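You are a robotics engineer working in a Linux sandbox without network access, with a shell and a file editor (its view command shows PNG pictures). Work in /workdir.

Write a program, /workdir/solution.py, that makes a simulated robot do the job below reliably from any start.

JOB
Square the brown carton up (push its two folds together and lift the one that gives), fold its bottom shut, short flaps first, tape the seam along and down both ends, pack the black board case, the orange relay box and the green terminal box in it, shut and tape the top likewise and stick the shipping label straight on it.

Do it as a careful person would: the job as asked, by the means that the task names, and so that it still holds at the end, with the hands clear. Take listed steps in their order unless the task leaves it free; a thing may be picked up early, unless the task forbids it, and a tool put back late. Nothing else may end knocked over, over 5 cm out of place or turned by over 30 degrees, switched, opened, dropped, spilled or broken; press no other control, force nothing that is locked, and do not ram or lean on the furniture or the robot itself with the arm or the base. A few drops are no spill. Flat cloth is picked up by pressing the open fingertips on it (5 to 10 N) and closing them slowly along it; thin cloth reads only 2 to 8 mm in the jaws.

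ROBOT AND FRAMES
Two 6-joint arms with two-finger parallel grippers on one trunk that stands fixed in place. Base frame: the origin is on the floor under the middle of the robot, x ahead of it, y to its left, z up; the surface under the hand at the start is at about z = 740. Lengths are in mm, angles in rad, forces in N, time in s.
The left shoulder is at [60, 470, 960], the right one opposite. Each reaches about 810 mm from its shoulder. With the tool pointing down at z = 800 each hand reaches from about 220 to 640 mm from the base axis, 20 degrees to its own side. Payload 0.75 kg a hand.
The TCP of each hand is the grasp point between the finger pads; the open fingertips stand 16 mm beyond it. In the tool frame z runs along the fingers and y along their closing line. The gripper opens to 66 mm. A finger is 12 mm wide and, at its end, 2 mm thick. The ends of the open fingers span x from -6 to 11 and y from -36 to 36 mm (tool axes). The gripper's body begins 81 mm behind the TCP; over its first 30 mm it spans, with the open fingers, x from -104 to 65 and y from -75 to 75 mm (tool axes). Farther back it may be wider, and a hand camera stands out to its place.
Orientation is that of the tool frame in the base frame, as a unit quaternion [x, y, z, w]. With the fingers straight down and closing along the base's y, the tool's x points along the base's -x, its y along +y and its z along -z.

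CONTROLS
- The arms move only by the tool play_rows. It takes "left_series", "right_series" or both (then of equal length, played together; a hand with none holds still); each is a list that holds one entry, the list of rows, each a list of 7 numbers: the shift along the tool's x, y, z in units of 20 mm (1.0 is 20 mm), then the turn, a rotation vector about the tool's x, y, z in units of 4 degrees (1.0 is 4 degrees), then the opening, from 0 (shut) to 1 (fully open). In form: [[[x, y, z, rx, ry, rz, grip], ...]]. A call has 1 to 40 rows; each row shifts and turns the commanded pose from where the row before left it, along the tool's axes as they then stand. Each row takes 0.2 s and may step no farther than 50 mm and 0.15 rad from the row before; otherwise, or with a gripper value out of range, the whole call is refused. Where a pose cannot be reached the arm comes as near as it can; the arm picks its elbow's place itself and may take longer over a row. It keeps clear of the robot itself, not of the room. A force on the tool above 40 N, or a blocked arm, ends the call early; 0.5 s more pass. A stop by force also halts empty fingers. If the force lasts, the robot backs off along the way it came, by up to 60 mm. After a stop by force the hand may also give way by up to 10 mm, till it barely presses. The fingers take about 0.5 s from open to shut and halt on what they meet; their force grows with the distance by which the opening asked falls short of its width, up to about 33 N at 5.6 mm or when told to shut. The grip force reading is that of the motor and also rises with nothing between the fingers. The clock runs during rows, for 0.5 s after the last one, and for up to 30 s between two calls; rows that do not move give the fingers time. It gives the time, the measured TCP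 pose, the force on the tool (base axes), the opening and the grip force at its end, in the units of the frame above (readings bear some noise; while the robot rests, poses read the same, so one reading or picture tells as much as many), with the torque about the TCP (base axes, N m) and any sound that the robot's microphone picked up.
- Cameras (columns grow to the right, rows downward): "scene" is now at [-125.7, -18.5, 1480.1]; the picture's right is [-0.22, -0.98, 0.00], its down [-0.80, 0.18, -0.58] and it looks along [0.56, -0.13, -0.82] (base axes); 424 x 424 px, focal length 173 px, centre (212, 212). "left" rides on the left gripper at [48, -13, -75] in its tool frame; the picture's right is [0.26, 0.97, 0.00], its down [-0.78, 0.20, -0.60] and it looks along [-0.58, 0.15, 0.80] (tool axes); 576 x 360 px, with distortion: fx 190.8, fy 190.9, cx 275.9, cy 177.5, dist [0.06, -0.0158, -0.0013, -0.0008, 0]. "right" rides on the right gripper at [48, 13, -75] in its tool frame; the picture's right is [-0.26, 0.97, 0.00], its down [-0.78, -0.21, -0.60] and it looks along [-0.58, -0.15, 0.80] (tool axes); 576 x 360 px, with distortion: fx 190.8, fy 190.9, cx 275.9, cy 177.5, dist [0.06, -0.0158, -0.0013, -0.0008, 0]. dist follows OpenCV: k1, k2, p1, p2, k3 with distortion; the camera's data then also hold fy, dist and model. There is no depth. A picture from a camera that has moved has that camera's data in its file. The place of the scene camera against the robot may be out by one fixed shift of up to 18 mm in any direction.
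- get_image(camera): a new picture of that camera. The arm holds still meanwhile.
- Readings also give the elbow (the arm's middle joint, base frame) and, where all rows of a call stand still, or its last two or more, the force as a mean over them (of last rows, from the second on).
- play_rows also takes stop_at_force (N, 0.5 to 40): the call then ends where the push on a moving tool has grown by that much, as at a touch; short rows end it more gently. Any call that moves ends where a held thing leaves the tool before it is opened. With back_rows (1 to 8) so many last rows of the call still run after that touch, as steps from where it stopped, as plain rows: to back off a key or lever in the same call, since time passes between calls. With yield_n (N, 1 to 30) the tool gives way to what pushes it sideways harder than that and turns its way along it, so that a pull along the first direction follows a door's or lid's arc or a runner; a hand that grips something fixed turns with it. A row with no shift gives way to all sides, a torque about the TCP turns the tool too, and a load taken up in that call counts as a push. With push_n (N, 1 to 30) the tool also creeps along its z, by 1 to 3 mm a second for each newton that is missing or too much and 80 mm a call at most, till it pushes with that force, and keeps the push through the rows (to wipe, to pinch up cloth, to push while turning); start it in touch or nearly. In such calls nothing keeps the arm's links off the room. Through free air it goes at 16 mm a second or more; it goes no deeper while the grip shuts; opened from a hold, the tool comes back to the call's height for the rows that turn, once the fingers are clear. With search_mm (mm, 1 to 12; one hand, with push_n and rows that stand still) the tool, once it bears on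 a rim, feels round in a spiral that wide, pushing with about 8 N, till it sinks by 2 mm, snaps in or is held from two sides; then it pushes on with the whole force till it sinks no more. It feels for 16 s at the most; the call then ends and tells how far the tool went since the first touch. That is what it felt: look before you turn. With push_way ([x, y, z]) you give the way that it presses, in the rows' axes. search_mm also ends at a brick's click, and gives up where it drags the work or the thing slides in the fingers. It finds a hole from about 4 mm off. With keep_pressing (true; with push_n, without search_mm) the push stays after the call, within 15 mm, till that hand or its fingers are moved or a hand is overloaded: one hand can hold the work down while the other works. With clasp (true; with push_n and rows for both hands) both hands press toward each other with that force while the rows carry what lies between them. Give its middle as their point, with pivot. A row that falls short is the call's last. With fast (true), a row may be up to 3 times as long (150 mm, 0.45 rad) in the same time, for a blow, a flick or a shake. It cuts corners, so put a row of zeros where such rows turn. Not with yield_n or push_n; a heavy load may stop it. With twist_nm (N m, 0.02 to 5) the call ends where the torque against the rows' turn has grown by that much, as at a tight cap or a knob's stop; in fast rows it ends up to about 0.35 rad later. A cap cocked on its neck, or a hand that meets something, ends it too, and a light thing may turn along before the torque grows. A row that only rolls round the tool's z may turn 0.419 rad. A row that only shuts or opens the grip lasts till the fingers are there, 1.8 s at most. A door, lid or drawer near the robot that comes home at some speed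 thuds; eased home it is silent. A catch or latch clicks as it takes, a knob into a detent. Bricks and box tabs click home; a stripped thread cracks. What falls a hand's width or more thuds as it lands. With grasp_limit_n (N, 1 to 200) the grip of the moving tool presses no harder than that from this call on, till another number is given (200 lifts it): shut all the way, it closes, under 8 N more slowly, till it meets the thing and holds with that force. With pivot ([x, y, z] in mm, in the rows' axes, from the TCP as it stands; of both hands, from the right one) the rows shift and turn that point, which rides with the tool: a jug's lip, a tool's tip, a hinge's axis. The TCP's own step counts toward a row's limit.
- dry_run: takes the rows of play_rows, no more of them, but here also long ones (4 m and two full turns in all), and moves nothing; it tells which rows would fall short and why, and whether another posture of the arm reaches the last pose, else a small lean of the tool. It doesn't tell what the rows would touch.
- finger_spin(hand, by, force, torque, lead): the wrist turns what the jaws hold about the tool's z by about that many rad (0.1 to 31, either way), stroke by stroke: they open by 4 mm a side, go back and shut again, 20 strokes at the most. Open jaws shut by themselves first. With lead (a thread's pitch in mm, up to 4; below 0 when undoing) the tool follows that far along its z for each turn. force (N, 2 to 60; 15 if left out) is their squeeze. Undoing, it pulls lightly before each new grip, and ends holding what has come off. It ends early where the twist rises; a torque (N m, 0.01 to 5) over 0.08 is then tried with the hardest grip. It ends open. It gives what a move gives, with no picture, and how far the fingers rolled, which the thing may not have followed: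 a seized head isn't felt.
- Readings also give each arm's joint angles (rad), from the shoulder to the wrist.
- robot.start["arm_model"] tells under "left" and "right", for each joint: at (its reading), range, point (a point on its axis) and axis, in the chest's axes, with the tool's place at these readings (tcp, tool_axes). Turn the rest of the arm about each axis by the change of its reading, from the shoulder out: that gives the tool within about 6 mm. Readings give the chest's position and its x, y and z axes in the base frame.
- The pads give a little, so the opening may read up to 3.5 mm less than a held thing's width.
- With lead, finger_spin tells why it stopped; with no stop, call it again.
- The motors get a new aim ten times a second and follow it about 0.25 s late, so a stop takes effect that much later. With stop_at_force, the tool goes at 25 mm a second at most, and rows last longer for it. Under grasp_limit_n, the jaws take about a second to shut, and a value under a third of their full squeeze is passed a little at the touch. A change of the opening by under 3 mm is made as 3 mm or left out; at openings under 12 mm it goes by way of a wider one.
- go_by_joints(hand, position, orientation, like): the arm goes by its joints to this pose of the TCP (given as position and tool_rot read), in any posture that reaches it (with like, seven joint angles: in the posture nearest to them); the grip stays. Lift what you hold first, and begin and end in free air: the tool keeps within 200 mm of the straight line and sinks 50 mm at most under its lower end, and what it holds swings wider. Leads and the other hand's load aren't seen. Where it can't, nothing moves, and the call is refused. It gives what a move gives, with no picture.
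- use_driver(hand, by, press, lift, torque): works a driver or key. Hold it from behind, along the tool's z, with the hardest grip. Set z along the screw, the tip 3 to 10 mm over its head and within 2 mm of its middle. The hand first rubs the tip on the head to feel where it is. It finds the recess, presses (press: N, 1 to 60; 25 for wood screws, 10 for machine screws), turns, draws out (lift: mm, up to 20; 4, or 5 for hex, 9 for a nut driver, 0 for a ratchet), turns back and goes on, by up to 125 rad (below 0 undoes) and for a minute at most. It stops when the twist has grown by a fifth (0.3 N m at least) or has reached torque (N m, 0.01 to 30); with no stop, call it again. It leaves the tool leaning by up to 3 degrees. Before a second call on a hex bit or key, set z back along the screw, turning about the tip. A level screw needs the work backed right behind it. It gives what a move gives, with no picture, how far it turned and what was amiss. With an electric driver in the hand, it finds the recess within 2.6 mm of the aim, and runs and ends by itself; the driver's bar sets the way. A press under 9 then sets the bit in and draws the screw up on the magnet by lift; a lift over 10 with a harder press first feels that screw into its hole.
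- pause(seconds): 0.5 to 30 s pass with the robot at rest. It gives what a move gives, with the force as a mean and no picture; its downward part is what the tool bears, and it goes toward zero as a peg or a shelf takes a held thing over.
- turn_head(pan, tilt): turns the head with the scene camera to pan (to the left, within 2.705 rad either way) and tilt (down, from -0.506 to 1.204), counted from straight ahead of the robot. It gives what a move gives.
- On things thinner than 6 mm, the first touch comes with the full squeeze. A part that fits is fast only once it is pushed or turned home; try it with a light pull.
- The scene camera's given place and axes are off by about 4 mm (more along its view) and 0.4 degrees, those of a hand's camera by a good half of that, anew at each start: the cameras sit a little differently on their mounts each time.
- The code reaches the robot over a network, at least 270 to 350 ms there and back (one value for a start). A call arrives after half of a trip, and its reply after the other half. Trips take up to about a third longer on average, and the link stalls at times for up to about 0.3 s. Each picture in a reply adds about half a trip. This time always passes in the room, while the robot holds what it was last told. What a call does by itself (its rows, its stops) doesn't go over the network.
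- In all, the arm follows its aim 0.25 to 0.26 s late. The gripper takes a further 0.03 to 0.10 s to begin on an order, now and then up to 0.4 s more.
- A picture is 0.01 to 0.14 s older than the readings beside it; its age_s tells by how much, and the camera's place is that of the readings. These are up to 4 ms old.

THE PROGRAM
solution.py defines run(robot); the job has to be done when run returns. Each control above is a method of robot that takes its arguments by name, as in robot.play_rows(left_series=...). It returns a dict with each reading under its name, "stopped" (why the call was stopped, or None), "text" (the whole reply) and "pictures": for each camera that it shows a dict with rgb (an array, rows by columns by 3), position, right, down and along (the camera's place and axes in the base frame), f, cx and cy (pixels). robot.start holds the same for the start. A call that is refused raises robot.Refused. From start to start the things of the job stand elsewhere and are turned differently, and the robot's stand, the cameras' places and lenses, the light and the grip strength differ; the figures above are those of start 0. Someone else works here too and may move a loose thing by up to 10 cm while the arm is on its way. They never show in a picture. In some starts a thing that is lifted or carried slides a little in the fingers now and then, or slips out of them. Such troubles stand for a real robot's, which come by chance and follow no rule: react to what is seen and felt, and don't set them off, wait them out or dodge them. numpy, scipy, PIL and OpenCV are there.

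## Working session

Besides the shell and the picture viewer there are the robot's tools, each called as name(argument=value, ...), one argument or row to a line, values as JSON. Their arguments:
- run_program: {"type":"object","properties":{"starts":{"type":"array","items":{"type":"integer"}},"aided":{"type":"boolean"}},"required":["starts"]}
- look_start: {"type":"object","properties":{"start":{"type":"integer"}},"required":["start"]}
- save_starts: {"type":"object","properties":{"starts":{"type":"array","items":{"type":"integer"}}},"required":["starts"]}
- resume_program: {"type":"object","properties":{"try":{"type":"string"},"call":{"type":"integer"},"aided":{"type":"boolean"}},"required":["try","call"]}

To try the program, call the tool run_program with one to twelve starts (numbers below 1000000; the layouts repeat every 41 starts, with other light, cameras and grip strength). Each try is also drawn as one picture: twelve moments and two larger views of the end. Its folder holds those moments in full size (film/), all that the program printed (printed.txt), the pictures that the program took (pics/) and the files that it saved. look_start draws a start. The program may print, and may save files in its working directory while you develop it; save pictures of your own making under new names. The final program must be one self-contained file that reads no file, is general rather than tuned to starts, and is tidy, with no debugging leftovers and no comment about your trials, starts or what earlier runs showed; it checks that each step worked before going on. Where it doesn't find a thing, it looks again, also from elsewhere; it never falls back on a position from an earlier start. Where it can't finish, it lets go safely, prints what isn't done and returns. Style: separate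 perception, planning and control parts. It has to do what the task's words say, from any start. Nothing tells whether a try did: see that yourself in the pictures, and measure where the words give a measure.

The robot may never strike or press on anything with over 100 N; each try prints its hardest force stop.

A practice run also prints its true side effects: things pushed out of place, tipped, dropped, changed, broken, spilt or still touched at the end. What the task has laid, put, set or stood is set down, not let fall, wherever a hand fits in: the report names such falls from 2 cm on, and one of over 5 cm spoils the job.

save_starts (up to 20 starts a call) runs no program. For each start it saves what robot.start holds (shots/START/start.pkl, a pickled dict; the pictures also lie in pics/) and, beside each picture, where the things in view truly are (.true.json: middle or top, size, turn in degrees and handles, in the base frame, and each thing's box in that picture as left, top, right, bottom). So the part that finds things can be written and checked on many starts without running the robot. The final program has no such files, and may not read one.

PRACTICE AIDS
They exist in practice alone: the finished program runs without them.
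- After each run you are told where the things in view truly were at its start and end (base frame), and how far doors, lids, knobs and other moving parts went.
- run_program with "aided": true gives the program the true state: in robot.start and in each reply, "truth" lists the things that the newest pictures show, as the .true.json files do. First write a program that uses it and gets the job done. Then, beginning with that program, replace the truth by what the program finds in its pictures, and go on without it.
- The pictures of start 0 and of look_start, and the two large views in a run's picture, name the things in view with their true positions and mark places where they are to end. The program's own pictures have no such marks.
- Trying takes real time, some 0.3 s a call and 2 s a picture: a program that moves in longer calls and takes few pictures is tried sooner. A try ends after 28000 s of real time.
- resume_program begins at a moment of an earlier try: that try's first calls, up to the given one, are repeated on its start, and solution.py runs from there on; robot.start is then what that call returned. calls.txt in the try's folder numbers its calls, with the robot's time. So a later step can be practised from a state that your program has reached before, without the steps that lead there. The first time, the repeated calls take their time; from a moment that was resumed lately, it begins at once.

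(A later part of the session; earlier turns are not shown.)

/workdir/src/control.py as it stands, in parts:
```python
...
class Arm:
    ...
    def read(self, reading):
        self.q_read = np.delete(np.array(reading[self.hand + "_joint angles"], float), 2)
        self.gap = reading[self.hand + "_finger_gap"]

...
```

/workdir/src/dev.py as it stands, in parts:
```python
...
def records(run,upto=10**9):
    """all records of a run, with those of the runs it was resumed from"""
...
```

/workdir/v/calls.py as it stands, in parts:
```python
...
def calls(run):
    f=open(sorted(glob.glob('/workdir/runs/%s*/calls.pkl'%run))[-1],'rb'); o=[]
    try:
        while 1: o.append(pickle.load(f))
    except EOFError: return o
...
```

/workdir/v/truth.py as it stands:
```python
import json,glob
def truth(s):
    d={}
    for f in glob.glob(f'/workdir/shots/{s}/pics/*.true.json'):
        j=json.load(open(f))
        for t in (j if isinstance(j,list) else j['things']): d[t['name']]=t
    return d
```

```bash
cd /workdir && ./lc 58_17 185 252 | cut -c1-190; ./lc 58_17 570 700 | cut -c1-190 | grep -v '^#' ; cat runs/058_start17/printed.txt | head -40; ls runs/058_start17; cat src/things.py
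```

```text
02:16:04
== 058_start17
*185 closely tape(461 -639 -10) err(1 3 -0) f0.66
#186 R(401 -663 831) e(-0 -2 0)0
#187 R(403 -649 770) e(0 -0 1)0
#188 R(403 -646 762) e(-0 0 0)0
#189 R(403 -647 762) e(-1 -0 0)0 |gun (459 -644 772) y-11 t6
#190 R(396 -686 788) e(-0 -1 -1)1 F(-6 8 1)
#191 R(521 -463 1014) e(-3 5 14)6 F(-6 2 -1)
#192 R(523 -469 1002) e(-0 -1 2)1 F(-6 3 -0)
*193 carton bu (382 -160 -66) a88 (90 90 90 90) err(-3 4 0 1) a88 f0.82
*196 gun_grip (2 0 3)(-1 -3 0) f0.69
#197 R(515 -445 1000) e(-0 -0 -0)1 F(9 -2 -10)
#198 R(514 -445 1001) e(-1 0 1)0 F(8 -1 -10)
!#199 L(352 -112 930) e(-7 -5 -1)1 F(-2 3 28) R(509 -429 999) e(-0 3 1)3 F(3 -7 -3) FT=-2 rip
!#200 L(352 -112 929) e(-7 -5 -1)1 F(-2 4 27) R(508 -428 973) e(-1 4 -1)3 F(3 -6 1) rip
#201 L(352 -112 929) e(-8 -5 -1)1 F(-4 5 27) R(507 -427 947) e(-2 5 -1)3 F(2 -5 2)
!#202 L(352 -112 929) e(-7 -5 -1)1 F(-4 5 23) R(466 -334 1119) e(12 -26 -8)7 F(9 1 -7) snap
#203 L(352 -112 930) e(-7 -5 -1)1 F(-4 4 24) R(455 -308 1126) e(0 -0 -0)1 F(3 0 -11)
*206 gun_grip (5 1 4)(-1 -7 -1) f0.60
#207 L(352 -112 930) e(-7 -5 -1)1 F(-3 4 24) R(454 -309 1129) e(-0 -0 -1)2 F(3 2 -12)
!#208 L(352 -112 930) e(-7 -5 -1)1 F(-2 3 23) R(456 -311 1118) e(1 -2 -0)4 F(1 -1 9) rip
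!#209 L(352 -112 930) e(-7 -5 -1)1 F(-3 3 24) R(455 -309 1107) e(-2 6 -4)4 F(-0 1 5) rip
!#210 L(352 -112 930) e(-7 -5 -1)1 F(-2 3 24) R(417 -225 1106) e(-1 3 -4)3 F(-2 -6 2) C(316 -191 864) y-67 t90 rip, rip, rip
#211 L(341 -56 984) e(1 1 1)0 C(312 -185 864) y-67 t90
*212 carton bu (381 -155 -67) a87 (90 90 90 90) err(-3 4 0 1) a88 f0.97
#213 L(340 -55 982) e(-0 3 -2)0
#214 L(404 -35 958) e(-0 -1 -1)1
#215 L(404 -35 929) e(0 -1 1)0
#216 L(404 -37 928) e(0 -3 -1)1 F(-8 6 20)
!#217 L(405 -37 928) e(1 -3 -0)1 F(2 -2 21) R(380 -135 1109) e(1 0 -1)2 F(-0 -8 4) C(309 -179 869) y-67 t90 rip, rip
#218 L(404 -37 928) e(0 -3 -1)1 F(3 -1 20) R(295 60 1097) e(26 -63 68)25 F(-1 -12 -5) C(311 -185 864) y-68 t90
#219 L(405 -36 928) e(1 -2 -1)1 F(1 -2 20) R(270 122 1033) e(1 -2 4)4 F(-0 -16 -3)
*222 gun_grip (3 1 6)(1 -6 0) f0.62
#223 R(267 121 1028) e(-1 -0 -0)3 F(-0 19 -9)
#224 R(268 121 1029) e(1 -0 1)1 F(1 19 -9)
!#225 L(408 -34 928) e(4 0 -1)1 F(0 -1 21) R(275 108 1033) e(2 -0 7)2 F(-2 23 -5) rip
!#226 L(409 -33 929) e(5 1 -0)1 F(0 -2 21) R(283 104 1003) e(9 -4 1)2 F(-2 2 1) C(314 -193 864) y-66 t90 rip
#227 L(408 -33 929) e(4 1 -0)1 F(-0 0 20) R(284 104 977) e(10 -5 2)2 F(-3 0 1)
#228 L(406 -35 929) e(2 -1 -0)1 F(3 -1 21) R(284 90 1011) e(4 -1 1)1 F(1 15 -10)
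!#229 L(405 -36 929) e(1 -2 0)1 F(2 -0 21) R(302 43 1064) e(1 -0 -0)2 F(1 8 -9) snap
#230 R(352 -77 1187) e(0 -1 2)1 F(4 12 -3)
#231 L(424 25 968) e(-1 -1 -1)0
#232 R(409 -537 927) e(16 153 114)43 F(-4 5 0)
#233 R(390 -691 814) e(-3 -2 2)0 F(-6 8 0)
*236 gun_grip (3 0 2)(-0 -11 1) f0.63
#237 R(390 -686 810) e(-2 -0 0)1 F(7 -9 -12)
#238 R(391 -687 790) e(-2 -1 0)1 F(-4 6 0)
#239 R(396 -649 770) e(-4 -3 1)1
#240 R(398 -648 772) e(-2 -2 2)1
#241 R(383 -659 838) e(-1 -1 1)1
#242 scene |gun (452 -641 769) y-11 t0
*242 carton bu (384 -160 -65) a87 (90 90 90 90) err(-1 4 0 0) a88 f0.88
*243 share scene tape 1.0
#244 L(423 27 972) e(-2 1 4)1
#245 L(321 -16 923) e(-0 -1 -1)0
*246 share left tape 1.0
#247 R(383 -660 840) e(-1 -2 3)2
#248 R(474 -512 1371) e(0 -0 -0)0
#249 J R(485 -512 1219) e(11 -0 -152)45
#250 R(460 -322 889) e(1 0 1)0
*251 share right tape 1.0
@6 turn it over (#251, 629 s, cpu 32)
*252 carton bu (384 -160 -65) a87 (90 90 90 90) err(-1 4 0 0) a88 f0.86
02:16:04
== 058_start17
*570 closely tape(448 -639 -8) err(2 2 1) f0.56
*579 thing tape(449 -535 3) s0.93 f0.95
@14 stick the label on (#579, 1413 s, cpu 56)
*580 carton up (397 -158 -61) a89 (90 90 90 90) err(-0 4 -0 0) a90 f0.99
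*581 thing label(560 114 -0) err(-1 4 -0) NO s0.50 s0.52
*583 thing label(560 113 -0) s0.89 f0.80
*588 thing label(561 114 -0) err(-0 4 -0) s0.83 f0.78
*595 carton up (397 -158 -61) a89 (90 90 90 90) err(-0 4 -0 -0) a90 f0.99
@15 clear the hands (#622, 1538 s, cpu 61)
! The carton is packed, taped and labelled.
@end (#624, 1548 s, cpu 61)
The carton is packed, taped and labelled. (#624)
calls.pkl
calls.txt
film
film.png
log.txt
pics
printed.txt
solution.py
# ---------------------------------------------------------------- models: the other things
def block(low, high):
    """A block is the pose of its middle and half its size."""
    low, high = np.array(low, float), np.array(high, float)
    return Pose((low + high) / 2), (high - low) / 2


def disc(x, y, radius, low, high, count):
    """Blocks that together make an upright cylinder."""
    half = vec(radius, radius * np.tan(np.pi / 2 / count), (high - low) / 2)
    return [(Pose((x, y, (low + high) / 2), rot(Z, 180 * k / count)), half) for k in range(count)]


def placed(pose, blocks):
    return [(pose @ place, half) for place, half in blocks]


def lattice(*ranges):
    return np.array(list(itertools.product(*(np.linspace(*r) for r in ranges))))


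def points_on(blocks, spacing=40):
    return np.vstack([pose @ lattice(*((-h, h, int(2 * h / spacing) + 2) for h in half)) for pose, half in blocks])


class Shape:
    """A rigid thing: a few blocks that hold it, and its blocks by their paint. Its origin lies on the bench when it rests."""

    def __init__(self, name, period, hull, **parts):
        self.name, self.period, self.hull, self.parts = name, period, hull, parts
        self.size = np.ptp(points_on(hull), axis=0)

    def painted(self, pose):
        return {paint: placed(pose, blocks) for paint, blocks in self.parts.items()}


def small_box(name, paint, *size):
    half = vec(*size) / 2
    body = [(Pose(half[2] * Z), half)]
    return Shape(name, 180, body, **{paint: body}, print=[(Pose(size[2] * Z), half * vec(0.86, 0.78, 0))])


BOXES = (small_box("black board case", "black", 120, 54, 26), small_box("orange relay box", "orange", 82, 50, 34),
         small_box("green terminal box", "green", 72, 46, 30))
LABEL = Shape("shipping label", 180, [block((-57, -38, 0), (57, 38, 0))], white=[block((-57, -38, 0), (57, 38, 0))])
LABEL_ON_FEEDER = Pose((-27, 0, 74.5))         # x runs from the label's free end into the feeder
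FEEDER = Shape("label feeder", 360, [block((-59, -60, 0), (59, 60, 75)), block((-86, -38, 70), (-59, 38, 75))],
               black=[block((-51, -59, 0), (56, 59, 72))], white=placed(LABEL_ON_FEEDER, LABEL.hull))
GUN = Shape("tape gun", 360, [block((-152, -28, 12), (-20, -5, 45)), block((-35, -45, 0), (93, 64, 56)),
                              block((93, -63, 0), (154, 10, 56))],
            steel=[block((-35, -36, 0), (110, -15, 3)), block((95, -63, 0), (154, -30, 3))],
            tape=disc(39.4, 10.6, 53, 4.5, 53.5, 12), hub=disc(39.4, 10.6, 35, 54, 55, 4), roller=disc(141, -50, 13, 4.5, 53.5, 2),
            blue=[(Pose((-85, -16.4, 28.5)), vec(65, 11, 16) - cut) for cut in ((1, 3, 0), (1, 0, 3))])
ROLLER = vec(141, -50, 29)                     # the middle of the gun's roller
GUN_GRIP = Pose((-55, -17, 20), axes(-Z, x=X))  # the tool's pose on the gun
```

```bash
cd /workdir && cat src/see.py
```

```text
# ---------------------------------------------------------------- perception: the things on the bench
ZERO_SPREAD = np.radians(vec(2, 2, 2, 4, 3, 3))
MOUNT_SPREAD = vec(2.3, 2.3, 4, 0.25, 0.25, 0.25)
HEAD_SPREAD = vec(11, 11, 12, 0.4, 0.4, 0.4)
WHOLE_BENCH = vec(485, -180), vec(235, 570)    # its middle and half its size
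BENCH_PARTS = [(vec(485, y), vec(235, 150)) for y in (240, -40, -320, -600)]
NEARBY = vec(130, 130)


def small_pose(x):
    return Pose(x[:3], from_rotvec(np.radians(x[3:])))


def agreement(counts, least=20):
    """The share of an outline that the views bear out."""
    agree, in_view = counts.sum(0)
    return agree / max(in_view, least)


def calibrate(views, carton):
    """From views of the flat carton: each camera's joint zeros and mount, the carton, and how well each view agrees."""
    def parts(p):
        return {"left": (p[3:9], small_pose(p[9:15])), "right": (p[15:21], small_pose(p[21:27])), "scene": (None, small_pose(p[27:]))}

    def cameras(p):
        found = parts(p)
        return [view.calibrated(*found[view.camera]) for view in views]

    spread = np.r_[15, 15, 3, ZERO_SPREAD, MOUNT_SPREAD, ZERO_SPREAD, MOUNT_SPREAD, HEAD_SPREAD]
    p, counts = fit_outline(views, lambda p: carton.but(place=p[:3]).painted(), np.r_[carton.place, np.zeros(30)], spread,
                            (36, 28, 20, 14, 10, 6, 4, 3), cameras)
    for view, pose in zip(views, cameras(p)):
        view.pose = pose
    return parts(p), carton.but(place=p[:3]), counts[:, 0] / np.maximum(counts[:, 1], 30)


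def other_way_round(flat):
    return flat.but(place=np.r_[(resting(*flat.place) @ (WIDTH * X))[:2], wrap(flat.place[2] + 180)])


def slot_darkness(views, flat):
    """How much darker than the card the views are where the flat carton's slots ought to be."""
    slot = lattice((WIDTH - LENGTH / 2, 0, 1), (60, 115, 12), (12, 0, 1))
    slots, ratios = np.vstack([slot, slot * vec(1, -1, 1)]), [1.0]
    for view in views:
        rgb, seen = zip(*(view.colours(resting(*flat.place) @ (slots + offset * X)) for offset in (-16, 16, -3, -1, 1, 3)))
        value = np.mean(rgb, axis=2)
        ratios += list((value[2:].min(0) / (value[:2].min(0) + 1))[seen[0] & seen[1]])
    return 1 - np.median(ratios)


def search_carton(view, carton, middle, spread, turns):
    place, likeness = search(view, lambda *p: carton.but(place=p).painted(), carton.pose.p[2], middle, spread, turns)
    return carton.but(place=place), likeness


def fit_carton(views, carton, give=5.0):
    """The carton as the views show it near where it is thought to be, its corner within give degrees; and their agreement."""
    def changed(p):
        return carton.but(place=p[:3], angle=p[3], upper=tuple(p[4:]))

    flaps = np.where((np.array(carton.upper) > 80) | (carton.stance == LYING), 0.1, 6)
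    p, counts = fit_outline(views, lambda p: changed(p).painted(), np.r_[carton.place, carton.angle, carton.upper],
                            np.r_[12, 12, 4, give, flaps], (30, 20, 12, 7, 4, 3))
    return changed(p), agreement(counts, 60)


def search_thing(view, shape, middle, spread):
    place, likeness = search(view, lambda *p: shape.painted(resting(*p)), BENCH + 0.8 * shape.size[2], middle, spread,
                             np.arange(0, shape.period, 12.0))
    return resting(*place), likeness


def fit_thing(views, shape, pose):
    """A thing that lies level, as the views show it near that pose; and their agreement."""
    p, counts = fit_outline(views, lambda p: shape.painted(pose @ Pose((*p[:2], 0), rot(Z, p[2]))), np.zeros(3), vec(5, 5, 4),
                            (20, 14, 9, 6, 4, 3), spacing=4.0)
    return pose @ Pose((*p[:2], 0), rot(Z, p[2])), agreement(counts)


def fit_gun_grip(views, tool, grip):
    """The tool's pose on the gun that it holds; the gun mostly pivots about the closing line. And the views' agreement."""
    last = grip.inv() @ GUN_GRIP
    guess = np.r_[last.p, np.degrees(rotvec(last.R))] * vec(1, 0, 1, 0, 1, 0)
    p, counts = fit_outline(views, lambda p: GUN.painted(tool @ small_pose(p) @ GUN_GRIP.inv()), guess, vec(5, 1, 4, 2, 7, 1),
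                            (24, 16, 10, 6, 4, 3), spacing=4.0)
    return GUN_GRIP @ small_pose(p).inv(), agreement(counts)


def share_of(views, points, paint):
    """The share of those points in sight that have the colour of tape, of card or of print; NaN if few are in sight."""
    rgb, seen = (np.concatenate(part) for part in zip(*(view.colours(points) for view in views)))
    blueness = (rgb[seen, 2] + 1) / (rgb[seen, 0] + 1)
    low, high = {"tape": (0, 0.36), "card": (0.3, 0.75), "print": (0.75, 1.12)}[paint]
    return np.mean((blueness > low) & (blueness < high)) if seen.sum() > len(points) / 4 else np.nan


def tape_spots(carton):
    """Points that the tape has to cover: on the seam, on the left end and on the right end."""
    down = lattice((LENGTH / 2 + BOARD, 0, 1), (-8, 8, 3), (-42, -14, 6))
    return [carton.top @ points for points in (lattice((-100, 100, 21), (-8, 8, 3), (0, 0, 1)), down * vec(-1, 1, 1), down)]


class BenchMap:
    """The bench top as a view shows it round the things on it, given as points, and the leaflet that stands at its back."""
    LOW, HIGH, CELL = vec(100, -1000), vec(900, 550), 5.0

    def __init__(self, view, things):
        rgb, places = view.from_above(BENCH, self.LOW, self.HIGH, self.CELL)
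        value = rgb.sum(2) + 1
        tint = (rgb[..., 2] - rgb[..., 0]) / value
        covered = rays_hit([(pose, half + 14) for pose, half in view.hidden], view.pose.p, places.reshape(-1, 3)).reshape(tint.shape)
        x, y = places[..., 0], places[..., 1]
        middle = ~covered & (np.abs(x - 450) < 130) & (np.abs(y + 250) < 420) & (tint > 0.03)
        bare = (np.abs(tint - np.median(tint[middle])) < 0.042) & (value > 0.5 * np.median(value[middle]))
        other = cv2.morphologyEx(np.uint8(~bare & ~covered), cv2.MORPH_OPEN, np.ones((9, 15))) > 0
        back = other & (x > 520) & (y > -480) & (y < 60)
        foot = x[back].min() if back.any() else self.HIGH[0]
        side = y[back & (x < foot + 70)].max() if back.any() else 0
        self.leaflet = Pose((foot, side - 230, BENCH), rot(Y, 27)) @ Pose((100, 0, 120)), vec(100, 230, 180)
        _, patches = cv2.connectedComponents(cv2.morphologyEx(np.uint8(bare & ~covered), cv2.MORPH_OPEN, np.ones((5, 5))))
        top = places[np.isin(patches, patches[middle & (patches > 0)])]
        self.near, self.left = np.percentile(top[:, 0], 0.5) - 5, max(top[:, 1].max() + 5, things[:, 1].max() - 10)

    def free(self, points):
        """How far each point lies within the bench's near and left edges."""
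        return np.minimum(points[:, 0] - self.near, self.left - points[:, 1])


class World:
    """What is known of the bench: the carton, the things that rest on it and the things in the hands."""

    def __init__(self):
        self.carton, self.map = None, None
        self.places = {}                       # a shape's pose
        self.loads = {}                        # for a hand: a shape and the tool's pose on it

    def blocks(self, *without):
        blocks = [] if self.carton is None or Carton in without else self.carton.blocks()
        return blocks + [item for shape, pose in self.places.items() if shape not in without for item in placed(pose, shape.hull)]

    def load(self, hand, tool, *without):
        """The blocks of what a hand holds when its tool is there."""
        shape, grip = self.loads.get(hand, (None, None))
        return [] if shape is None or shape in without else placed(tool @ grip.inv(), shape.hull)
```

```bash
cd /workdir && ls -t exp | head -50 | tr '\n' ' '; grep -l -i 'roller_at\|gun_over' exp/* | xargs wc -l; python3 v/show.py 58_17 3 0.9 243 246 251 557 560 565
```

```text
stop1.py e34.py lab.py e33.py sq.py e32.py gun.py pack.py e31.py e30.py turn.py e29.py e28.py p1.py e27.py e26.py e25.py e24.py e23.py e22.py e21.py e20.py e19.py e18.py e17.py e16.py e15.py e14.py e13.py e12.py e11.py cal.py e10.py e9.py e8.py e7.py e6.py e5.py e4.py e3.py e2.py e1.py   38 exp/e26.py
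  24 exp/e27.py
  81 exp/gun.py
 143 total
[243, 246, 251, 557, 560, 565]
```

View /workdir/v/a.png

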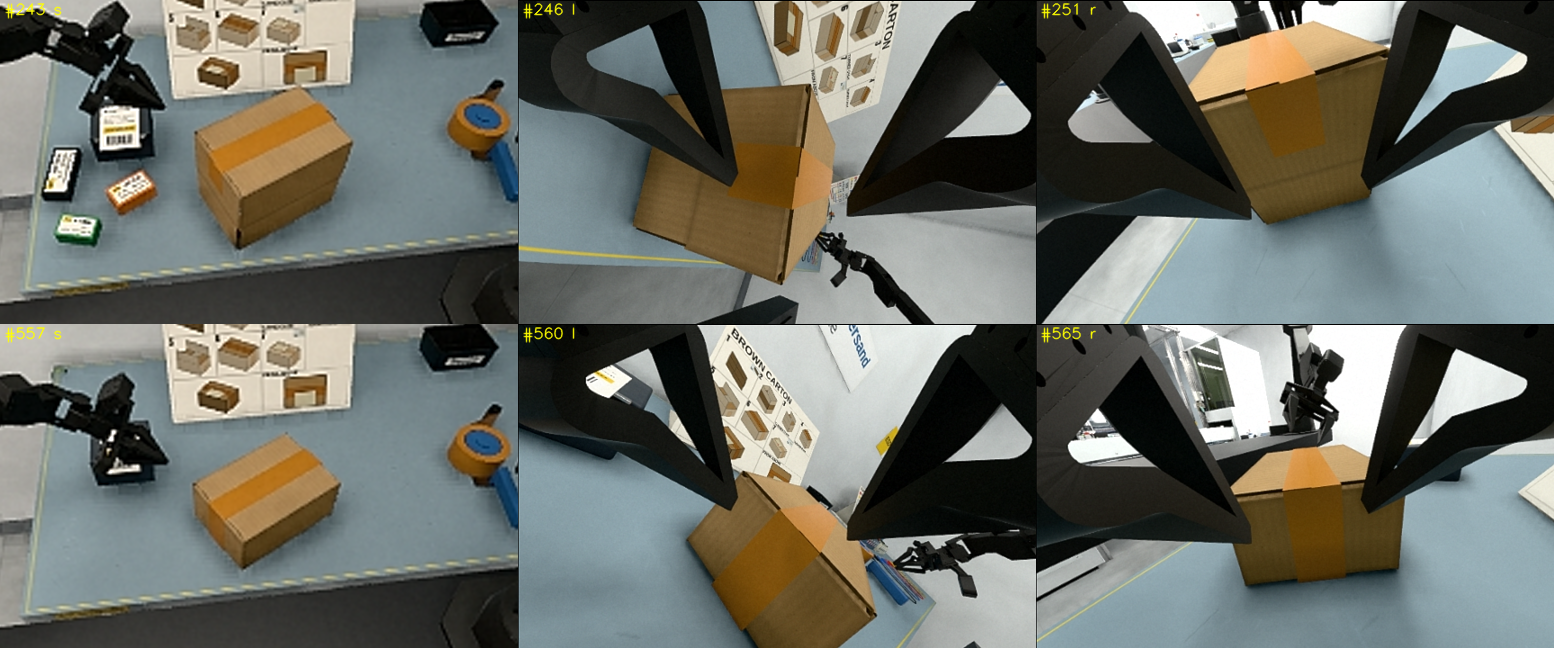

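```bash
cd /workdir && cat exp/e26.py exp/e27.py | cut -c1-200; for r in runs/04[0-9]_* runs/05[0-7]_*; do echo -n "$r: "; grep -c -E 'rip' $r/log.txt 2>/dev/null; done | tr '\n' ' '
```

```text
exec(open('/workdir/exp/sq.py').read())
exec(open('/workdir/exp/gun.py').read())
def run(robot):
    b=Rig(robot); p=calibrate(b); b.swing(left=[PARK],right=[PARK])
    d=np.r_[p[:2]-b.T['brown carton']['centre'][:2],0]; s17=p[0]>400
    square(b,Pose((*p[:2],740),rot(Z,p[2])),pics=True,top=143 if s17 else 135,hold=0 if s17 else 3)
    B=truebox(b,d); end=standup2(b,B,(385,-118,-81),85,False)
    c=level(true_carton(b,d),864); c=c.at(c.pose.shifted(c.pose.R[:,0]*9)); M=Pose((385,-140,864),rot(Z,-70))@c.pose.inv(); P=b.right.target
    b.move(right=[P.shifted(20*Z),(M@P).shifted(20*Z),M@P],pace=6,turn=2)
    if dry(b):
        globals()["true_carton"]=lambda *a,**k:Carton(Pose((385,-140,864),rot(Z,-70)))
    c=level(true_carton(b,d),864); c=c.at(c.pose.shifted(c.pose.R[:,0]*9))
    c=shut_flaps(b,c,d)
    t=b.T['blue tape gun']; G=Pose(t['centre'],rot(Z,t['yaw'])).shifted(d)
    blocks=c.blocks()+HIGH
    take_gun(b,G,d,blocks)
    w=tape_ways(c,HELD)
    b.move(right=[gun_at(vec(540,-600,840),rot(Z,140)@X,25)@HELD]+w['near']); b.settle('right'); b.pic('scene'); H=inhand(b,d,HELD,c); b.pic('left')
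    globals().update(HELD=GRIP,ROLLER=vec(141,-50,0)); H=inhand(b,d,GRIP,c); b.move(right=roller_at(c,H,-145,-60,90)); b.settle('right')
    H=tape_first(b,c,d,H)
    b.pic('left','scene')
    if not dry(b) and b.right.pose.gap(b.right.target)[0]>18: return
    b.move(left=(b.left.target.backed(15),0*Z),pace=8); b.move(left=b.left.target.backed(60)); b.pic('left')
    c=level(true_carton(b,d),864)
    S=steady(c,-95,62,58,42,0); room,path=follow('left',[S.shifted(30*Z),S]); log(room,np.degrees(path[0]))
    b.move(left=0); b.travel('left',path[0],c.blocks()+gun_blocks(b.right.target@H.inv())+HIGH,margin=20); b.settle('left')
    b.move(left=S,pace=6); b.move(left=-15*Z); b.pic('left')
    H=tape_rest(b,c,d,H)
    u=-c.pose.R[:,0]; T=c.pose@(49.6*Z); W=lambda s,z,P:gun_at(T+s*u+z*Z,u,P)@H
    b.move(right=[W(200,50,80),W(100,70,85)]); b.pic('left')
    b.move(left=(b.left.target.backed(15),0*Z),pace=8); b.move(left=b.left.target.backed(60))
    b.move(right=[W(0,90,90),W(-200,60,90)]); b.pic('scene')
    c=level(true_carton(b,d),864); blocks=c.blocks()+HIGH+gun_blocks(b.right.target@HELD.inv())
    b.move(left=66); peek(b,'left',c.pose@np.array([(-113,0,50),(-113,0,-50)]),c.pose@vec(-230,0,60),blocks)
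    b.move(right=W(-330,60,90))
    b.travel('left',PARK,HIGH)
    put_gun(b,G,d)
    peek(b,'right',c.pose@np.array([(113,0,50),(113,0,-50)]),c.pose@vec(240,0,60),c.blocks()+HIGH)
exec(open('/workdir/exp/sq.py').read())
exec(open('/workdir/exp/gun.py').read())
SPOT=Pose((380,-150,864),rot(Z,-65))
def part1(b):
    p=calibrate(b); b.swing(left=[PARK],right=[PARK])
    d=np.r_[p[:2]-b.T['brown carton']['centre'][:2],0]; s17=p[0]>400
    square(b,Pose((*p[:2],740),rot(Z,p[2])),pics=True,top=143 if s17 else 135,hold=0 if s17 else 3)
    B=truebox(b,d); standup2(b,B,(385,-118,-81),85,False)
    c=level(true_carton(b,d),864); c=c.at(c.pose.shifted(c.pose.R[:,0]*9)); M=SPOT.shifted(vec(5,-8,0))@c.pose.inv(); P=b.right.target
    b.move(right=[P.shifted(20*Z),(M@P).shifted(20*Z),(M@P).shifted(4*Z)],pace=6,turn=2)
    if dry(b): globals()["true_carton"]=lambda *a,**k:Carton(SPOT.shifted(vec(5,-8,0)))
    c=level(true_carton(b,d),864); c=c.at(c.pose.shifted(c.pose.R[:,0]*9))
    c=shut_flaps(b,c,d)
    t=b.T['blue tape gun']; G=Pose(t['centre'],rot(Z,t['yaw'])).shifted(d)
    take_gun(b,G,d,c.blocks()+HIGH)
    tape(b,c,d,864)
    c=level(true_carton(b,d),864); blocks=c.blocks()+HIGH+gun_blocks(b.right.target@HELD.inv())
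    b.move(left=66); peek(b,'left',c.pose@np.array([(-113,0,50),(-113,0,-50)]),c.pose@vec(-230,0,60),blocks)
    b.move(right=roller_at(c,GRIP,-330,60,90))
    put_gun(b,G,d)
    peek(b,'right',c.pose@np.array([(113,0,50),(113,0,-50)]),c.pose@vec(240,0,60),c.blocks()+HIGH)
    return c,d,G
def run(robot):
    b=Rig(robot); part1(b)
runs/040_start17: 28 runs/041_start17: 21 runs/042_start17: 17 runs/043_start17: 29 runs/044_start17: 29 runs/045_start17: 31 runs/046_start17: 31 runs/047_start17: 31 runs/048_start17: 31 runs/049_start17: 31 runs/050_start17: 31 runs/051_start17: 31 runs/052_start17: 31 runs/053_start17: 31 runs/054_start17: 31 runs/055_start17: 64 runs/056_start17: 64 runs/057_start17: 64 
```

```bash
cd /workdir && cat exp/gun.py | cut -c1-230; for f in exp/e1[6-9].py exp/e2[0-5].py; do echo "$f: $(grep -c . $f) $(grep -m2 '#' $f | cut -c1-150)"; done; python3 - <<'E'
from PIL import Image
import glob
print(sorted(glob.glob('/workdir/runs/058_start17/film/*')))
E
```

```text
DEEP=62
ROLLER=vec(141,-50,0); GRIP=Pose((-55,-17,-9),axes(-Z,x=X)); GW=5.5*Z
def gun_at(p,u,P):
    a=np.radians(P); x=-(np.cos(a)*u+np.sin(a)*Z); y=-(np.sin(a)*u-np.cos(a)*Z); R=np.column_stack([x,y,np.cross(x,y)])
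    return Pose(p-R@ROLLER,R)
HELD=GRIP
def inhand(b,d,H=GRIP,c=None):
    if dry(b): return H
    t=b.T['blue tape gun']; G0=b.right.pose@HELD.inv(); h=G0.R.T@(vec(*t['handles'][0])-t['centre']); h0=vec(-93.7,-16.4,0)
    w=np.cross(unit(h0),unit(h)); G=Pose(t['centre']+d,G0.R@from_rotvec(w)); h=G.inv()@b.right.pose
    log('   grip',h.p,np.degrees(w)[1:],*(('roller',(c.pose.inv()@(G@ROLLER))-48*Z) if c else ()))
    return h
def tilted(G,a,up=0):
    return (G.turned(rot(G.R@X,a),G@vec(141,-62,-29))@GRIP).shifted(up*Z)
def take_gun(b,G,d,blocks):
    P=G@GRIP; P=P.turned(rot(G.R@X,6),P.p)
    q=solve_arm('right',P.backed(70),vec(0,0,0,-3,-.7,0)); log(np.degrees(q),np.degrees(solve_arm('right',P,q)))
    b.move(right=44); b.travel('right',q,blocks); log(np.degrees(b.right.q)); b.settle('right'); b.pic('right')
    b.move(right=P.backed(8),pace=10); b.settle('right'); b.move(right=P,pace=5); b.move(right=0,rest=3); inhand(b,d)
    b.move(right=[(tilted(G,a),3*Z) for a in (15,30,45,60)],turn=4); inhand(b,d); log(np.degrees(b.right.goal))
    P=tilted(G,60,20); b.move(right=(P.turned(rot(Z,-10),P.p),GW),pace=10); inhand(b,d); b.pic('right')
def gun_blocks(G): return [(G@p,h) for p,h in (block((-157,-29,-16),(-30,-5,16)),block((-40,-48,-29),(90,66,29)),block((90,-63,-29),(154,20,29)))]
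def gun_skin(H): return np.vstack([hand_points(22)]+[H.inv()@(p@(h*_grid((-1,1,3),(-1,1,3),(-1,1,2)))) for p,h in gun_blocks(Pose())])
def put_gun(b,G,d,H,blocks):
    P=tilted(G,60,20); q=solve_arm('right',P.shifted(60*Z),vec(0,0,0,-2.5,-1.5,-1)); b.travel('right',q,blocks,gun_skin(H),margin=25); b.move(right=(P,GW)); b.settle('right'); inhand(b,d)
    b.move(right=(tilted(G,60),3*Z),pace=5); b.move(right=[tilted(G,a) for a in (45,30,15)]+[(tilted(G,5.5),0*Z)],turn=4); inhand(b,d)
    b.move(right=44,rest=2); b.move(right=b.right.target.backed(70),pace=12)
def tape_ways(c,H):
    u=-c.pose.R[:,0]; T=c.pose@(49.6*Z)
    W=lambda s,z,P,N=0,D=0,a=0:(gun_at(T+s*u+z*Z,u,P)@H,GW+rot(np.cross(Z,u),a)@(D*u-N*Z))
    def arc(end,a,P,N,off):
        s,k=np.sin(np.radians(a)),np.cos(np.radians(a)); return W(end*113.2+(13-off)*s,13*k,P,N,1.5,a)
    w={}
    w['near']=[W(-200,-20,85),W(-150,-64,88)]
    w['touch']=[W(-128,-60,92),W(-104,-60,92,6,0,-90)]
    w['up']=[W(-104,-48,92,6,2,-90),W(-104,-4,94,6,2,-90)]
    w['corner']=[W(-104,6,98,5,2,-70),W(-102,12,104,5,2,-35),W(-98,13,106,7,3)]
    w['half']=[W(-80,13,106,9,4),W(20,13,106,9,4)]
    w['rest']=[W(96,13,106,9,4),W(106,12,98,8,4)]
    w['over']=[W(111,8,78,7,3,25),W(113,2,55,6,3,55),W(114,-8,34,6,3,85)]
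    w['down']=[W(114,-25,30,6,3,90),W(114,-52,30,6,3,90)]
    w['cut']=[W(135,-60,38),W(190,-66,70),W(240,-50,88)]
    return w
def steady(c,x=-90,y=60,tilt=50,side=40,roll=0):
    lean=c.pose.R@rot(Z,-side)@-X; z=-(np.sin(np.radians(tilt))*lean+np.cos(np.radians(tilt))*Z)
    R=axes(z,x=-Z)@rot(Z,roll); k=R.T@-Z
    return Pose(c.pose@vec(x,y,49.6)-R@vec(2+6*np.tanh(4*k[0]),2*np.tanh(4*k[1]),16),R)
def roller_at(c,H,s,z,P,F=(0,0),lead=0):
    """F: push along u and up"""
    u=-c.pose.R[:,0]; T=c.pose@(49.6*Z); p=gun_at(T+s*u+z*Z,u,P)@H
    return p.turned(rot(np.cross(Z,u),-lead),p.p),GW+F[0]*u+F[1]*Z
def tape_first(b,c,d,H,N=8):
    W=lambda *a:roller_at(c,H,*a); u=-c.pose.R[:,0]
    def go(*w,pace=6,hold=0):
        b.move(right=list(w),left=[-22*Z-hold*(x[1]@u)*u for x in w],pace=pace,turn=3); inhand(b,d,H,c)
    go(W(-127,-8,142),W(-124,-10,142,(N,-.3*N),2),hold=1); go(W(-124,-16,142,(N,-.43*N),2),W(-124,-35,142,(N,-.43*N),2),hold=1); go(W(-124,-DEEP,142,(N,-.43*N),2),hold=1)
    go(W(-136,7-DEEP,142),W(-136,5,125),W(-128,24,110),W(-104,22,98)); H=inhand(b,d,H,c)
    go(W(-104,13,98,(0,-3),-1),W(-104,10,98,(0,-11),-2)); go(W(-90,10,104,(3,-11))); go(W(5,10,104,(3,-11)))
    return H
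def tape_rest(b,c,d,H,N=8):
    W=lambda *a:roller_at(c,H,*a); u=-c.pose.R[:,0]
    def go(*w,pace=6,hold=0):
        b.move(right=list(w),left=[-18*Z-hold*(x[1]@u)*u for x in w],pace=pace,turn=3); inhand(b,d,H,c)
    go(W(100,10,104,(3,-11)),hold=1); go(W(102,20,100),W(125,20,70),W(136,5,40),W(136,-10,28)); b.settle('right'); H=inhand(b,d,H,c); b.pic('left')
    go(W(127,-10,28),W(124,-12,28,(-N,-.3*N),-2),hold=1); go(W(124,-18,28,(-N,-.43*N),-2),W(124,-35,28,(-N,-.43*N),-2),hold=1); go(W(124,-DEEP,28,(-N,-.43*N),-2),hold=1); b.pic('left')
    go(W(135,4-DEEP,40)); go(W(190,2-DEEP,70),W(240,12-DEEP,88),pace=8); b.pic('left')
    return H
def tape(b,c,d,z,flipped=False):
    H=inhand(b,d,GRIP,c); W=lambda *a:roller_at(c,H,*a)
    b.move(right=[gun_at(vec(540,-600,840),rot(Z,140)@X,25)@H,W(-220,10,100),W(-150,-8,142)]); H=inhand(b,d,H,c); b.move(right=W(-140,-8,142)); b.settle('right'); b.pic('scene')
    H=tape_first(b,c,d,H); b.pic('left','scene')
    if not dry(b) and b.right.pose.gap(b.right.target)[0]>18: raise Trouble('caught')
    b.move(left=(b.left.target.backed(15),0*Z),pace=8); b.move(left=b.left.target.backed(60))
    c=level(true_carton(b,d,flipped),z)
    S=steady(c,-95,62,58,42,0); room,path=follow('left',[S.shifted(30*Z),S])
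    b.move(left=0); b.travel('left',path[0],c.blocks()+gun_blocks(b.right.target@H.inv())+HIGH,margin=20); b.settle('left')
    b.move(left=S,pace=6); b.move(left=-18*Z)
    H=tape_rest(b,c,d,H)
    b.move(right=[W(200,50,80),W(100,70,85)])
    b.move(left=(b.left.target.backed(15),0*Z),pace=8); b.move(left=b.left.target.backed(60))
    return H
exp/e16.py: 24 
exp/e17.py: 16 
exp/e18.py: 23 
exp/e19.py: 27 
exp/e20.py: 9 
exp/e21.py: 8 
exp/e22.py: 51 
exp/e23.py: 30 
exp/e24.py: 44 
exp/e25.py: 50 
['/workdir/runs/058_start17/film/00_0s.png', '/workdir/runs/058_start17/film/01_259s.png', '/workdir/runs/058_start17/film/02_584s.png', '/workdir/runs/058_start17/film/03_710s.png', '/workdir/runs/058_start17/film/04_882s.png', '/workdir/runs/058_start17/film/05_1009s.png', '/workdir/runs/058_start17/film/06_1153s.png', '/workdir/runs/058_start17/film/07_1252s.png', '/workdir/runs/058_start17/film/08_1353s.png', '/workdir/runs/058_start17/film/09_1413s.png', '/workdir/runs/058_start17/film/10_1438s.png', '/workdir/runs/058_start17/film/11_1549s.png']
```

```bash
cd /workdir && ls runs | head -48 | tr '\n' ' '; for r in runs/02[5-9]_* runs/03[0-9]_*; do echo -n "$r: "; cat $r/log.txt $r/printed.txt 2>/dev/null | grep -c -E 'rip,|rip$|snap'; done | tr '\n' ' '; for f in exp/e2[0-5].py; do echo "--- $f"; grep -n -E "W\(|w\[" $f | cut -c1-260; done
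```

```text
002_start1 004_start0 005_start3 006_start5 007_start7 008_start7 009_start7 010_start7 011_start7 012_start7 013_start48 013_start7 014_start34 015_start34 016_start17 016_start34 017_start17 017_start34 018_start17 018_start34 019_start17 019_start34 020_start17 020_start34 021_start17 022_start17 023_start17 024_start17 025_start17 026_start17 027_start17 028_start17 029_start17 030_start17 031_start17 032_start17 033_start17 034_start17 035_start17 036_start17 037_start17 038_start17 039_start17 040_start17 041_start17 042_start17 043_start17 044_start17 runs/025_start17: 0 runs/026_start17: 0 runs/027_start17: 0 runs/028_start17: 0 runs/029_start17: 0 runs/030_start17: 0 runs/031_start17: 0 runs/032_start17: 0 runs/033_start17: 1 runs/034_start17: 4 runs/035_start17: 4 runs/036_start17: 1 runs/037_start17: 0 runs/038_start17: 0 runs/039_start17: 1 --- exp/e20.py
--- exp/e21.py
--- exp/e22.py
18:    way=[gun_at(vec(540,-600,840),rot(Z,140)@X,25)@HELD,W(-200,-20,90),W(-150,-55,100)]
21:    b.move(right=W(-128,-55,100,H),pace=5); inhand(b,d,H,c)
22:    b.move(right=(W(-125,-55,100,H),GW+3*u),pace=5,rest=2); inhand(b,d,H,c); b.pic('left','scene')
23:    b.move(right=W(-125,-25,100,H),pace=5); inhand(b,d,H,c)
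24:    b.move(right=W(-125,0,100,H),pace=5); inhand(b,d,H,c); b.pic('scene')
25:    b.move(right=[(W(-121,8,100,H),GW+2*u-3*Z),(W(-113,12,98,H),GW-8*Z),W(-90,12,92,H)],pace=5); inhand(b,d,H,c); b.pic('left')
26:    b.move(right=W(-50,12,82,H),pace=6); inhand(b,d,H,c); b.pic('left')
27:    b.move(right=W(-10,12,75,H),pace=6); inhand(b,d,H,c); b.pic('left','scene')
28:    b.move(right=[(W(-35,13,90,H),GW-10*Z),(W(-25,13,105,H),GW-12*Z+4*u)],pace=6,turn=3); inhand(b,d,H,c)
29:    b.move(right=W(5,13,105,H),pace=6); inhand(b,d,H,c)
32:    gb=lambda ss:blocks+sum([gun_blocks(W(*x)@H.inv())+arm_blocks('right',solve_arm('right',W(*x),b.right.goal)) for x in ss],[])
34:    for s in (50,100): b.move(right=W(s,13,105,H),pace=6); inhand(b,d,H,c)
39:    for z in (-20,-40,-60): b.move(right=W(124,z,45,H),pace=5); inhand(b,d,H,c)
41:    for P in (55,65,75): b.move(right=(W(126+(P-45)*.5,-60,P,H),GW-3*Z),pace=5,turn=3); inhand(b,d,H,c); b.pic('left')
42:    b.move(right=W(160,-60,75,H),pace=5); inhand(b,d,H,c); b.pic('left','scene')
44:    b.move(right=[(b.right.pose.shifted(vec(-20,0,40)),GW),W(130,60,70),W(0,90,90),W(-200,60,90)]); b.pic('scene')
47:    b.move(right=W(-330,60,90))
--- exp/e23.py
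18:    way=[gun_at(vec(540,-600,840),rot(Z,140)@X,25)@HELD,W(-200,-20,90),W(-150,-55,100)]
23:        V=lambda s,z:W(s,z,P,H).shifted(y*v)
--- exp/e24.py
18:    b.move(right=[gun_at(vec(540,-600,840),rot(Z,140)@X,25)@HELD]+w['near']); b.settle('right'); b.pic('scene'); H=inhand(b,d,HELD,c); b.pic('left')
21:        for x in w[k]: b.move(right=x,pace=6,turn=3); inhand(b,d,H,c)
31:        for x in w[k]: b.move(right=x,pace=6,turn=3); inhand(b,d,H,c)
34:    for x in w['cut']: b.move(right=x,pace=8,turn=3); inhand(b,d,H,c); b.pic('left')
36:    b.move(right=[W(200,50,80),W(100,70,85)]); b.pic('left')
38:    b.move(right=[W(0,90,90),W(-200,60,90)]); b.pic('scene')
41:    b.move(right=W(-330,60,90))
--- exp/e25.py
18:    b.move(right=[gun_at(vec(540,-600,840),rot(Z,140)@X,25)@HELD]+w['near']); b.settle('right'); b.pic('scene'); H=inhand(b,d,HELD,c); b.pic('left')
21:        log('off',off); b.move(right=[(W(-140,-56,92),GW),(W(-126+off,-56,92),GW+4*u)],pace=6); b.move(right=W(-126+off,-26,92),pace=5); inhand(b,d,H,c); log(b.last['right_ft_torque'])
22:        b.move(right=(W(-190,-26,92),GW),pace=8)
23:        if 'rip' in b.last['text']: b.move(right=W(-250,-26,92),pace=8); break
24:    b.move(right=W(-150,-60,92)); H=inhand(b,d,H,c)
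27:        for x in w[k]: b.move(right=x,pace=6,turn=3); inhand(b,d,H,c)
37:        for x in w[k]: b.move(right=x,pace=6,turn=3); inhand(b,d,H,c); log(b.last['right_ft_torque'])
40:    for x in w['cut']: b.move(right=x,pace=8,turn=3); inhand(b,d,H,c); b.pic('left')
42:    b.move(right=[W(200,50,80),W(100,70,85)]); b.pic('left')
44:    b.move(right=[W(0,90,90),W(-200,60,90)]); b.pic('scene')
47:    b.move(right=W(-330,60,90))
```

```bash
cd /workdir && cat v/ed.py v/lib.py | head -70; cat v/aud; cat v/aud*.py | head -120; python3 - <<'E'
import pickle
f=open('/workdir/runs/058_start17/calls.pkl','rb')
exec(open('/workdir/v/lib.py').read())
for r in records('58_17'):
    if r[0]=='call' and r[1] in (210,): print(repr(r[4]['text'][-400:])); print([k for k in r[4]])
E
```

```text
def sub(f,*pairs):
    p='/workdir/src/%s.py'%f; s=open(p).read()
    for a,b in zip(pairs[::2],pairs[1::2]):
        assert s.count(a)==1,(f,s.count(a),a); s=s.replace(a,b)
    open(p,'w').write(s)
def redef(f,head,new):
    """replace the def/class that begins with head (with its indentation) by new"""
    import re
    p='/workdir/src/%s.py'%f; s=open(p).read(); assert s.count('\n'+head)==1,(f,head,s.count('\n'+head)); i=s.index('\n'+head)+1; ind=len(head)-len(head.lstrip())
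    m=re.search(r'\n+(?= {0,%d}\S)'%ind,s[i:]); j=i+m.start() if m else len(s.rstrip('\n'))
    s=s[:i]+new.strip('\n')+s[j:] if new else s[:i].rstrip('\n')+s[j:]
    open(p,'w').write(s)
import sys; sys.path.insert(0,'/workdir/v')
from truth import truth
import pickle,glob,time,types
for _f in open('/workdir/src/ORDER').read().split()+['dev']: exec(compile(open('/workdir/src/%s.py'%_f).read(),_f,'exec'))
def save(im,n='/workdir/v/a.png'): cv2.imwrite(n,im[:,:,::-1])
def start(s): return pickle.load(open(f'/workdir/shots/{s}/start.pkl','rb'))
def overlay(v,painted,k=1.5,reach=4,spacing=6.):
    k=k*(3 if v.camera=='scene' else 1); im=cv2.resize(v.rgb.clip(0,255).astype(np.uint8),None,fx=k,fy=k,interpolation=cv2.INTER_CUBIC); px=lambda u:tuple(int(round(x)) for x in (u+.5)*k-.5)
    pts=[]
    for paint in painted:
        o=Outline(painted,paint,v.pose.p,v.hidden,spacing)
        if not len(o.points): continue
        pts.append(o.points)
        for u in v.project(o.points[(o.points-v.pose.p)@v.pose.R[:,2]>10]): cv2.circle(im,px(u),1,(255,0,0),-1)
        if len(PAINTS[paint])>1:
            uv,_,f,_=find_edges(v,v.pose,o,reach)
            for u in uv[f]: cv2.circle(im,px(u),1,(0,255,0),-1)
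    if v.camera=='scene':
        k0=k/3; W,H=int(576*k0),int(360*k0); c=px(v.project(np.vstack(pts).mean(0))) if pts else (W,H); x=int(np.clip(c[0]-W//2,0,im.shape[1]-W)); y=int(np.clip(c[1]-H//2,0,im.shape[0]-H)); im=im[y:y+H,x:x+W]
    return np.ascontiguousarray(im)
def tile(ims,cols,name='/workdir/v/a.png'):
    H=min(i.shape[0] for i in ims); W=min(i.shape[1] for i in ims); ims=[i[:H,:W] for i in ims]
    while len(ims)%cols: ims.append(0*ims[0])
    save(np.vstack([np.hstack(ims[i:i+cols]) for i in range(0,len(ims),cols)]),name)
def looks(run,names=None,calls=None):
    """for each recorded look: (n, name, job as it was before, args, kwargs, truth); the job's robot replays the pictures"""
    pics={}
    for r in records(run):
        if r[0]=='start': start0=r[2]
        if r[0]=='call' and r[2]=='get_image': pics[r[1]]=r[2:]; pics.pop(r[1]-45,None)
        if r[0]=='eye' and (names is None or r[2] in names) and (calls is None or r[1] in calls):
            _,n,name,n0,args,before,after,view=r; a,k=loads(args); tap=Tap(None,start0,pics,n0-view); job=Job(tap); restore(job,before)
            if view: a[0]=job.rig.look(a[0])
            job.after=loads(after)[2]
            yield n,name,job,a,k,{t['name']:t for t in (pics[n][2].get('truth') or [])} if n in pics else {}
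__all__=[k for k in list(globals()) if not k.startswith('__')]
#!/bin/bash
cd /workdir; n=$#; h=$(( (n+1)/2 ))
(timeout 560 python3 v/audit.py ${@:1:$h} > /tmp/a1.txt 2>&1 & [ $n -gt 1 ] && timeout 560 python3 v/audit.py ${@:$((h+1))} > /tmp/a2.txt 2>&1; wait)
cat /tmp/a1.txt /tmp/a2.txt | sed -E 's/ [bog]:L\(3[2-6][05] -[35][05] (155|-25)\)//g; s/G\([^)]*\)(s|[0-9]+)/G\1/g; s/ (Gs )?G12//g; s/ Gs \|/ |/' | cut -c1-260
import sys; sys.path.insert(0,'/workdir/v')
import lib; from lib import *
import traceback
NAMES={'label feeder':FEEDER,'blue tape gun':GUN,**{b.name:b for b in BOXES}}
_Rig=Rig
class IdealRig(Rig):
    def __init__(s,robot): _Rig.__init__(s,robot); s.rows=0; s.worst={}; s.step=''
    def note(s,k,v):
        k=(s.step,k); s.worst[k]=min(s.worst.get(k,1e9),v)
    def play(s,paths,rest=0):
        for h,path in paths.items():
            a=s.arms[h]; s.rows+=(len(path)+rest+5)/len(paths); o=s.arms['left' if h=='right' else 'right']
            for q,op,push in path[::-3]:
                s.note('ease '+h,ease(q)*100)
                skin=np.vstack([hand_points(max(op,a.gap))]+[points_on([i]) for i in s.world.load(h,Pose())])
                for shape,pose in s.world.places.items():
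                    if tool_pose(h,q).gap(pose)[0]<500 and shape is not s.target: s.note(shape.name.split()[0]+' '+h,clearances(h,q,skin,placed(pose,shape.hull)).min()+5)
                if s.world.map: s.note('leaflet '+h,clearances(h,q,skin,[s.world.map.leaflet]).min()+5)
                s.note('stand '+h,clearances(h,q,skin,FURNITURE[1:]).min())
                if abs(push).max()>3: s.note('q3 '+h,np.degrees(q[2])-45)
            a.goal=a.q_read=q=path[-1][0]; a.opening=path[-1][1]; a.push=path[-1][2]
            if a.opening>0 or not getattr(a,'held',0): a.gap=a.opening; a.held=0
    def move(s,holds=None,**k):
        if holds: a=s.arms['right' if k.get('right') is not None else 'left']; a.held=a.gap=holds
        _Rig.move(s,holds=holds,**k)
    def jump(s,h,q): a=s.arms[h]; a.goal=a.q_read=q; a.exact=True; s.rows+=10
    def look(s,c): s.rows+=3
class IdealEyes(Eyes):
    def views(s,*a): return []
    def flat_carton(s,v): s.world.carton=Carton(s.flat); return True
    def calibrate(s,v): pass
    def bench(s):
        S=s.S; hid=s.world.blocks()
        for h in HANDS: hid+=arm_blocks(h,np.delete(np.array(S[h+'_joint angles']),2),66)
        s.world.map=BenchMap(View(S['pictures']['scene'],hidden=hid),points_on(s.world.blocks(Carton)))
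    def carton(s,v,guesses,give=5): s.world.carton=guesses[0]; return True
    def thing(s,v,shape):
        if shape not in s.world.places: s.world.places[shape]=s.true[shape]
        return True
    def closely(s,shape,h): s.rig.target=shape; return True
    def gun_grip(s): return GUN_GRIP
    def share(s,*a): return 1
LAY=pickle.load(open('/workdir/v/layouts.pkl','rb'))
Rig,Eyes=IdealRig,IdealEyes
def layout_of(n):
    flat,P=LAY[n][:2]; return None,{sh:resting(*P[sh.name]) for sh in NAMES.values()},flat
def plot(job,cloud=None):
    W=job.world; im=np.full((600,1300,3),255,np.uint8); px=lambda p:np.c_[400-p[:,1],780-p[:,0]].astype(np.int32)
    def poly(b,c):
        for pose,half in b: cv2.polylines(im,[cv2.convexHull(px(pose@(CORNERS*half)))],True,c,1)
    if job.layout:
        for p in job.layout.taken if cloud is None else cloud:
            if p[2]<830: cv2.circle(im,tuple(map(int,px(p[None])[0])),2,(255,0,0) if p[2]<785 else (255,190,190),-1)
    poly(W.blocks(),(0,0,0)); poly([W.map.leaflet],(0,0,255)); cv2.polylines(im,[px(vec(W.map.near,W.map.left,0)+np.array([(600,0,0),(0,0,0),(0,-1400,0.)]))],False,(0,160,0),2)
    return cv2.resize(im,None,fx=.5,fy=.5,interpolation=cv2.INTER_AREA)
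def audit(n,verbose=False,skip_cal=True):
    S=start(n); T,true,flat=layout_of(n)
    for shape in NAMES.values():
        if shape not in true: print(n,'missing',shape.name); true[shape]=resting(600,300,0) if shape is not GUN else resting(470,-600,0)
    lib.Rig,lib.Eyes=IdealRig,IdealEyes; lib.print=lambda *a:None
    job=Job(types.SimpleNamespace(start=S)); rig=job.rig; rig.world=job.world; rig.target=None; e=job.eyes; e.S,e.T,e.true,e.flat=S,T,true,flat
    ev=[]; t0=time.time()
    def spy(o,name,f):
        g=getattr(o,name)
        def w(*a,**k): r=g(*a,**k); ev.append(f(r,*a)); return r
        setattr(o,name,w)
    I=lambda v:'(%s)'%' '.join('%.0f'%x for x in v)
    spy(job,'set_box_down',lambda r,h,b,g:'%s:%s%s'%(b.name[0],h[0].upper(),I(place_of(g))))
    spy(job,'grasp_gun',lambda r,p:'G'+I(place_of(job.world.places[GUN]))+(str(job.gun_roll) if len(r)==6 else 's'))
    spy(job.hands,'park',lambda *a:setattr(rig,'target',None) or '')
    for name,step in job.steps():
        rig.step=name.split()[0]+name[-3:]; t1=time.time()
        try:
            if skip_cal and name.startswith('find the carton'): job.hands.park(*HANDS); e.flat_carton(None)
            else:
                if 'label' in name: rig.target=FEEDER
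                step()
        except Trouble as tr:
            ev.append('FAIL %s: %s'%(name,tr))
            if verbose: traceback.print_exc()
            break
        if name.startswith('find the other'):
            L=job.layout; ev.append(' '.join(k+I(getattr(L,k)) for k,d in (('flat',FLAT_SPOT),('work',WORK_SPOT),('pack',PACK_SPOT)) if (getattr(L,k)!=d).any()))
            spy(L,'choose_nudge',lambda r,b:(setattr(rig,'target',b),'N%s:%s%s'%(b.name[0],list(r[0][0])[0][0],I(place_of(r[1]))))[1]); spy(L,'choose_drag',lambda r,f:'D'+''.join(h[0] for h in HANDS if h in r[0][0]))
        if verbose: print(name,'%.1f s cpu'%(time.time()-t1),rig.rows/5)
    print(n,I(flat),'%.0fs cpu%.0f'%(rig.rows/5,time.time()-t0),*[x for x,_ in itertools.groupby(x for x in ev if x)],'|',*['%s/%s=%.0f'%(*k,v) for k,v in rig.worst.items() if v<(3 if not verbose else 15) and k[1]!="stand right"],flush=True)
    return job
if __name__=='__main__':
    ims=[plot(audit(int(n),len(sys.argv)==2)) for n in sys.argv[1:]]
    if len(ims)<9: tile(ims,min(2,len(ims)))
"\nright_joint angles: [0.728, -0.291, 0.0, 2.309, 0.864, -0.422, -0.4]\nright_elbow: [38.1, -489.0, 1264.0]\nleft joints allow a turn about the tool's z of: [2.793, -3.316]\nright joints allow a turn about the tool's z of: [3.491, -2.618]\nchest position: [-0.3, 0.2, 960.0]\nchest axes: [[1.0, 0.0, 0.0004], [0.0, 1.0, -0.0001], [-0.0004, 0.0001, 1.0]]\nhead pan, tilt: [-0.126, 0.963]\nheard: rip, rip, rip"
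['stopped', 'text', 'time_s', 'left_position', 'left_tool_rot', 'left_wrist_force', 'left_ft_torque', 'left_finger_gap', 'left_finger_force', 'left_joint angles', 'left_elbow', 'right_position', 'right_tool_rot', 'right_wrist_force', 'right_ft_torque', 'right_finger_gap', 'right_finger_force', 'right_joint angles', 'right_elbow', "left joints allow a turn about the tool's z of", "right joints allow a turn about the tool's z of", 'chest position', 'chest axes', 'head pan, tilt', 'heard', 'truth', 'pictures']
```

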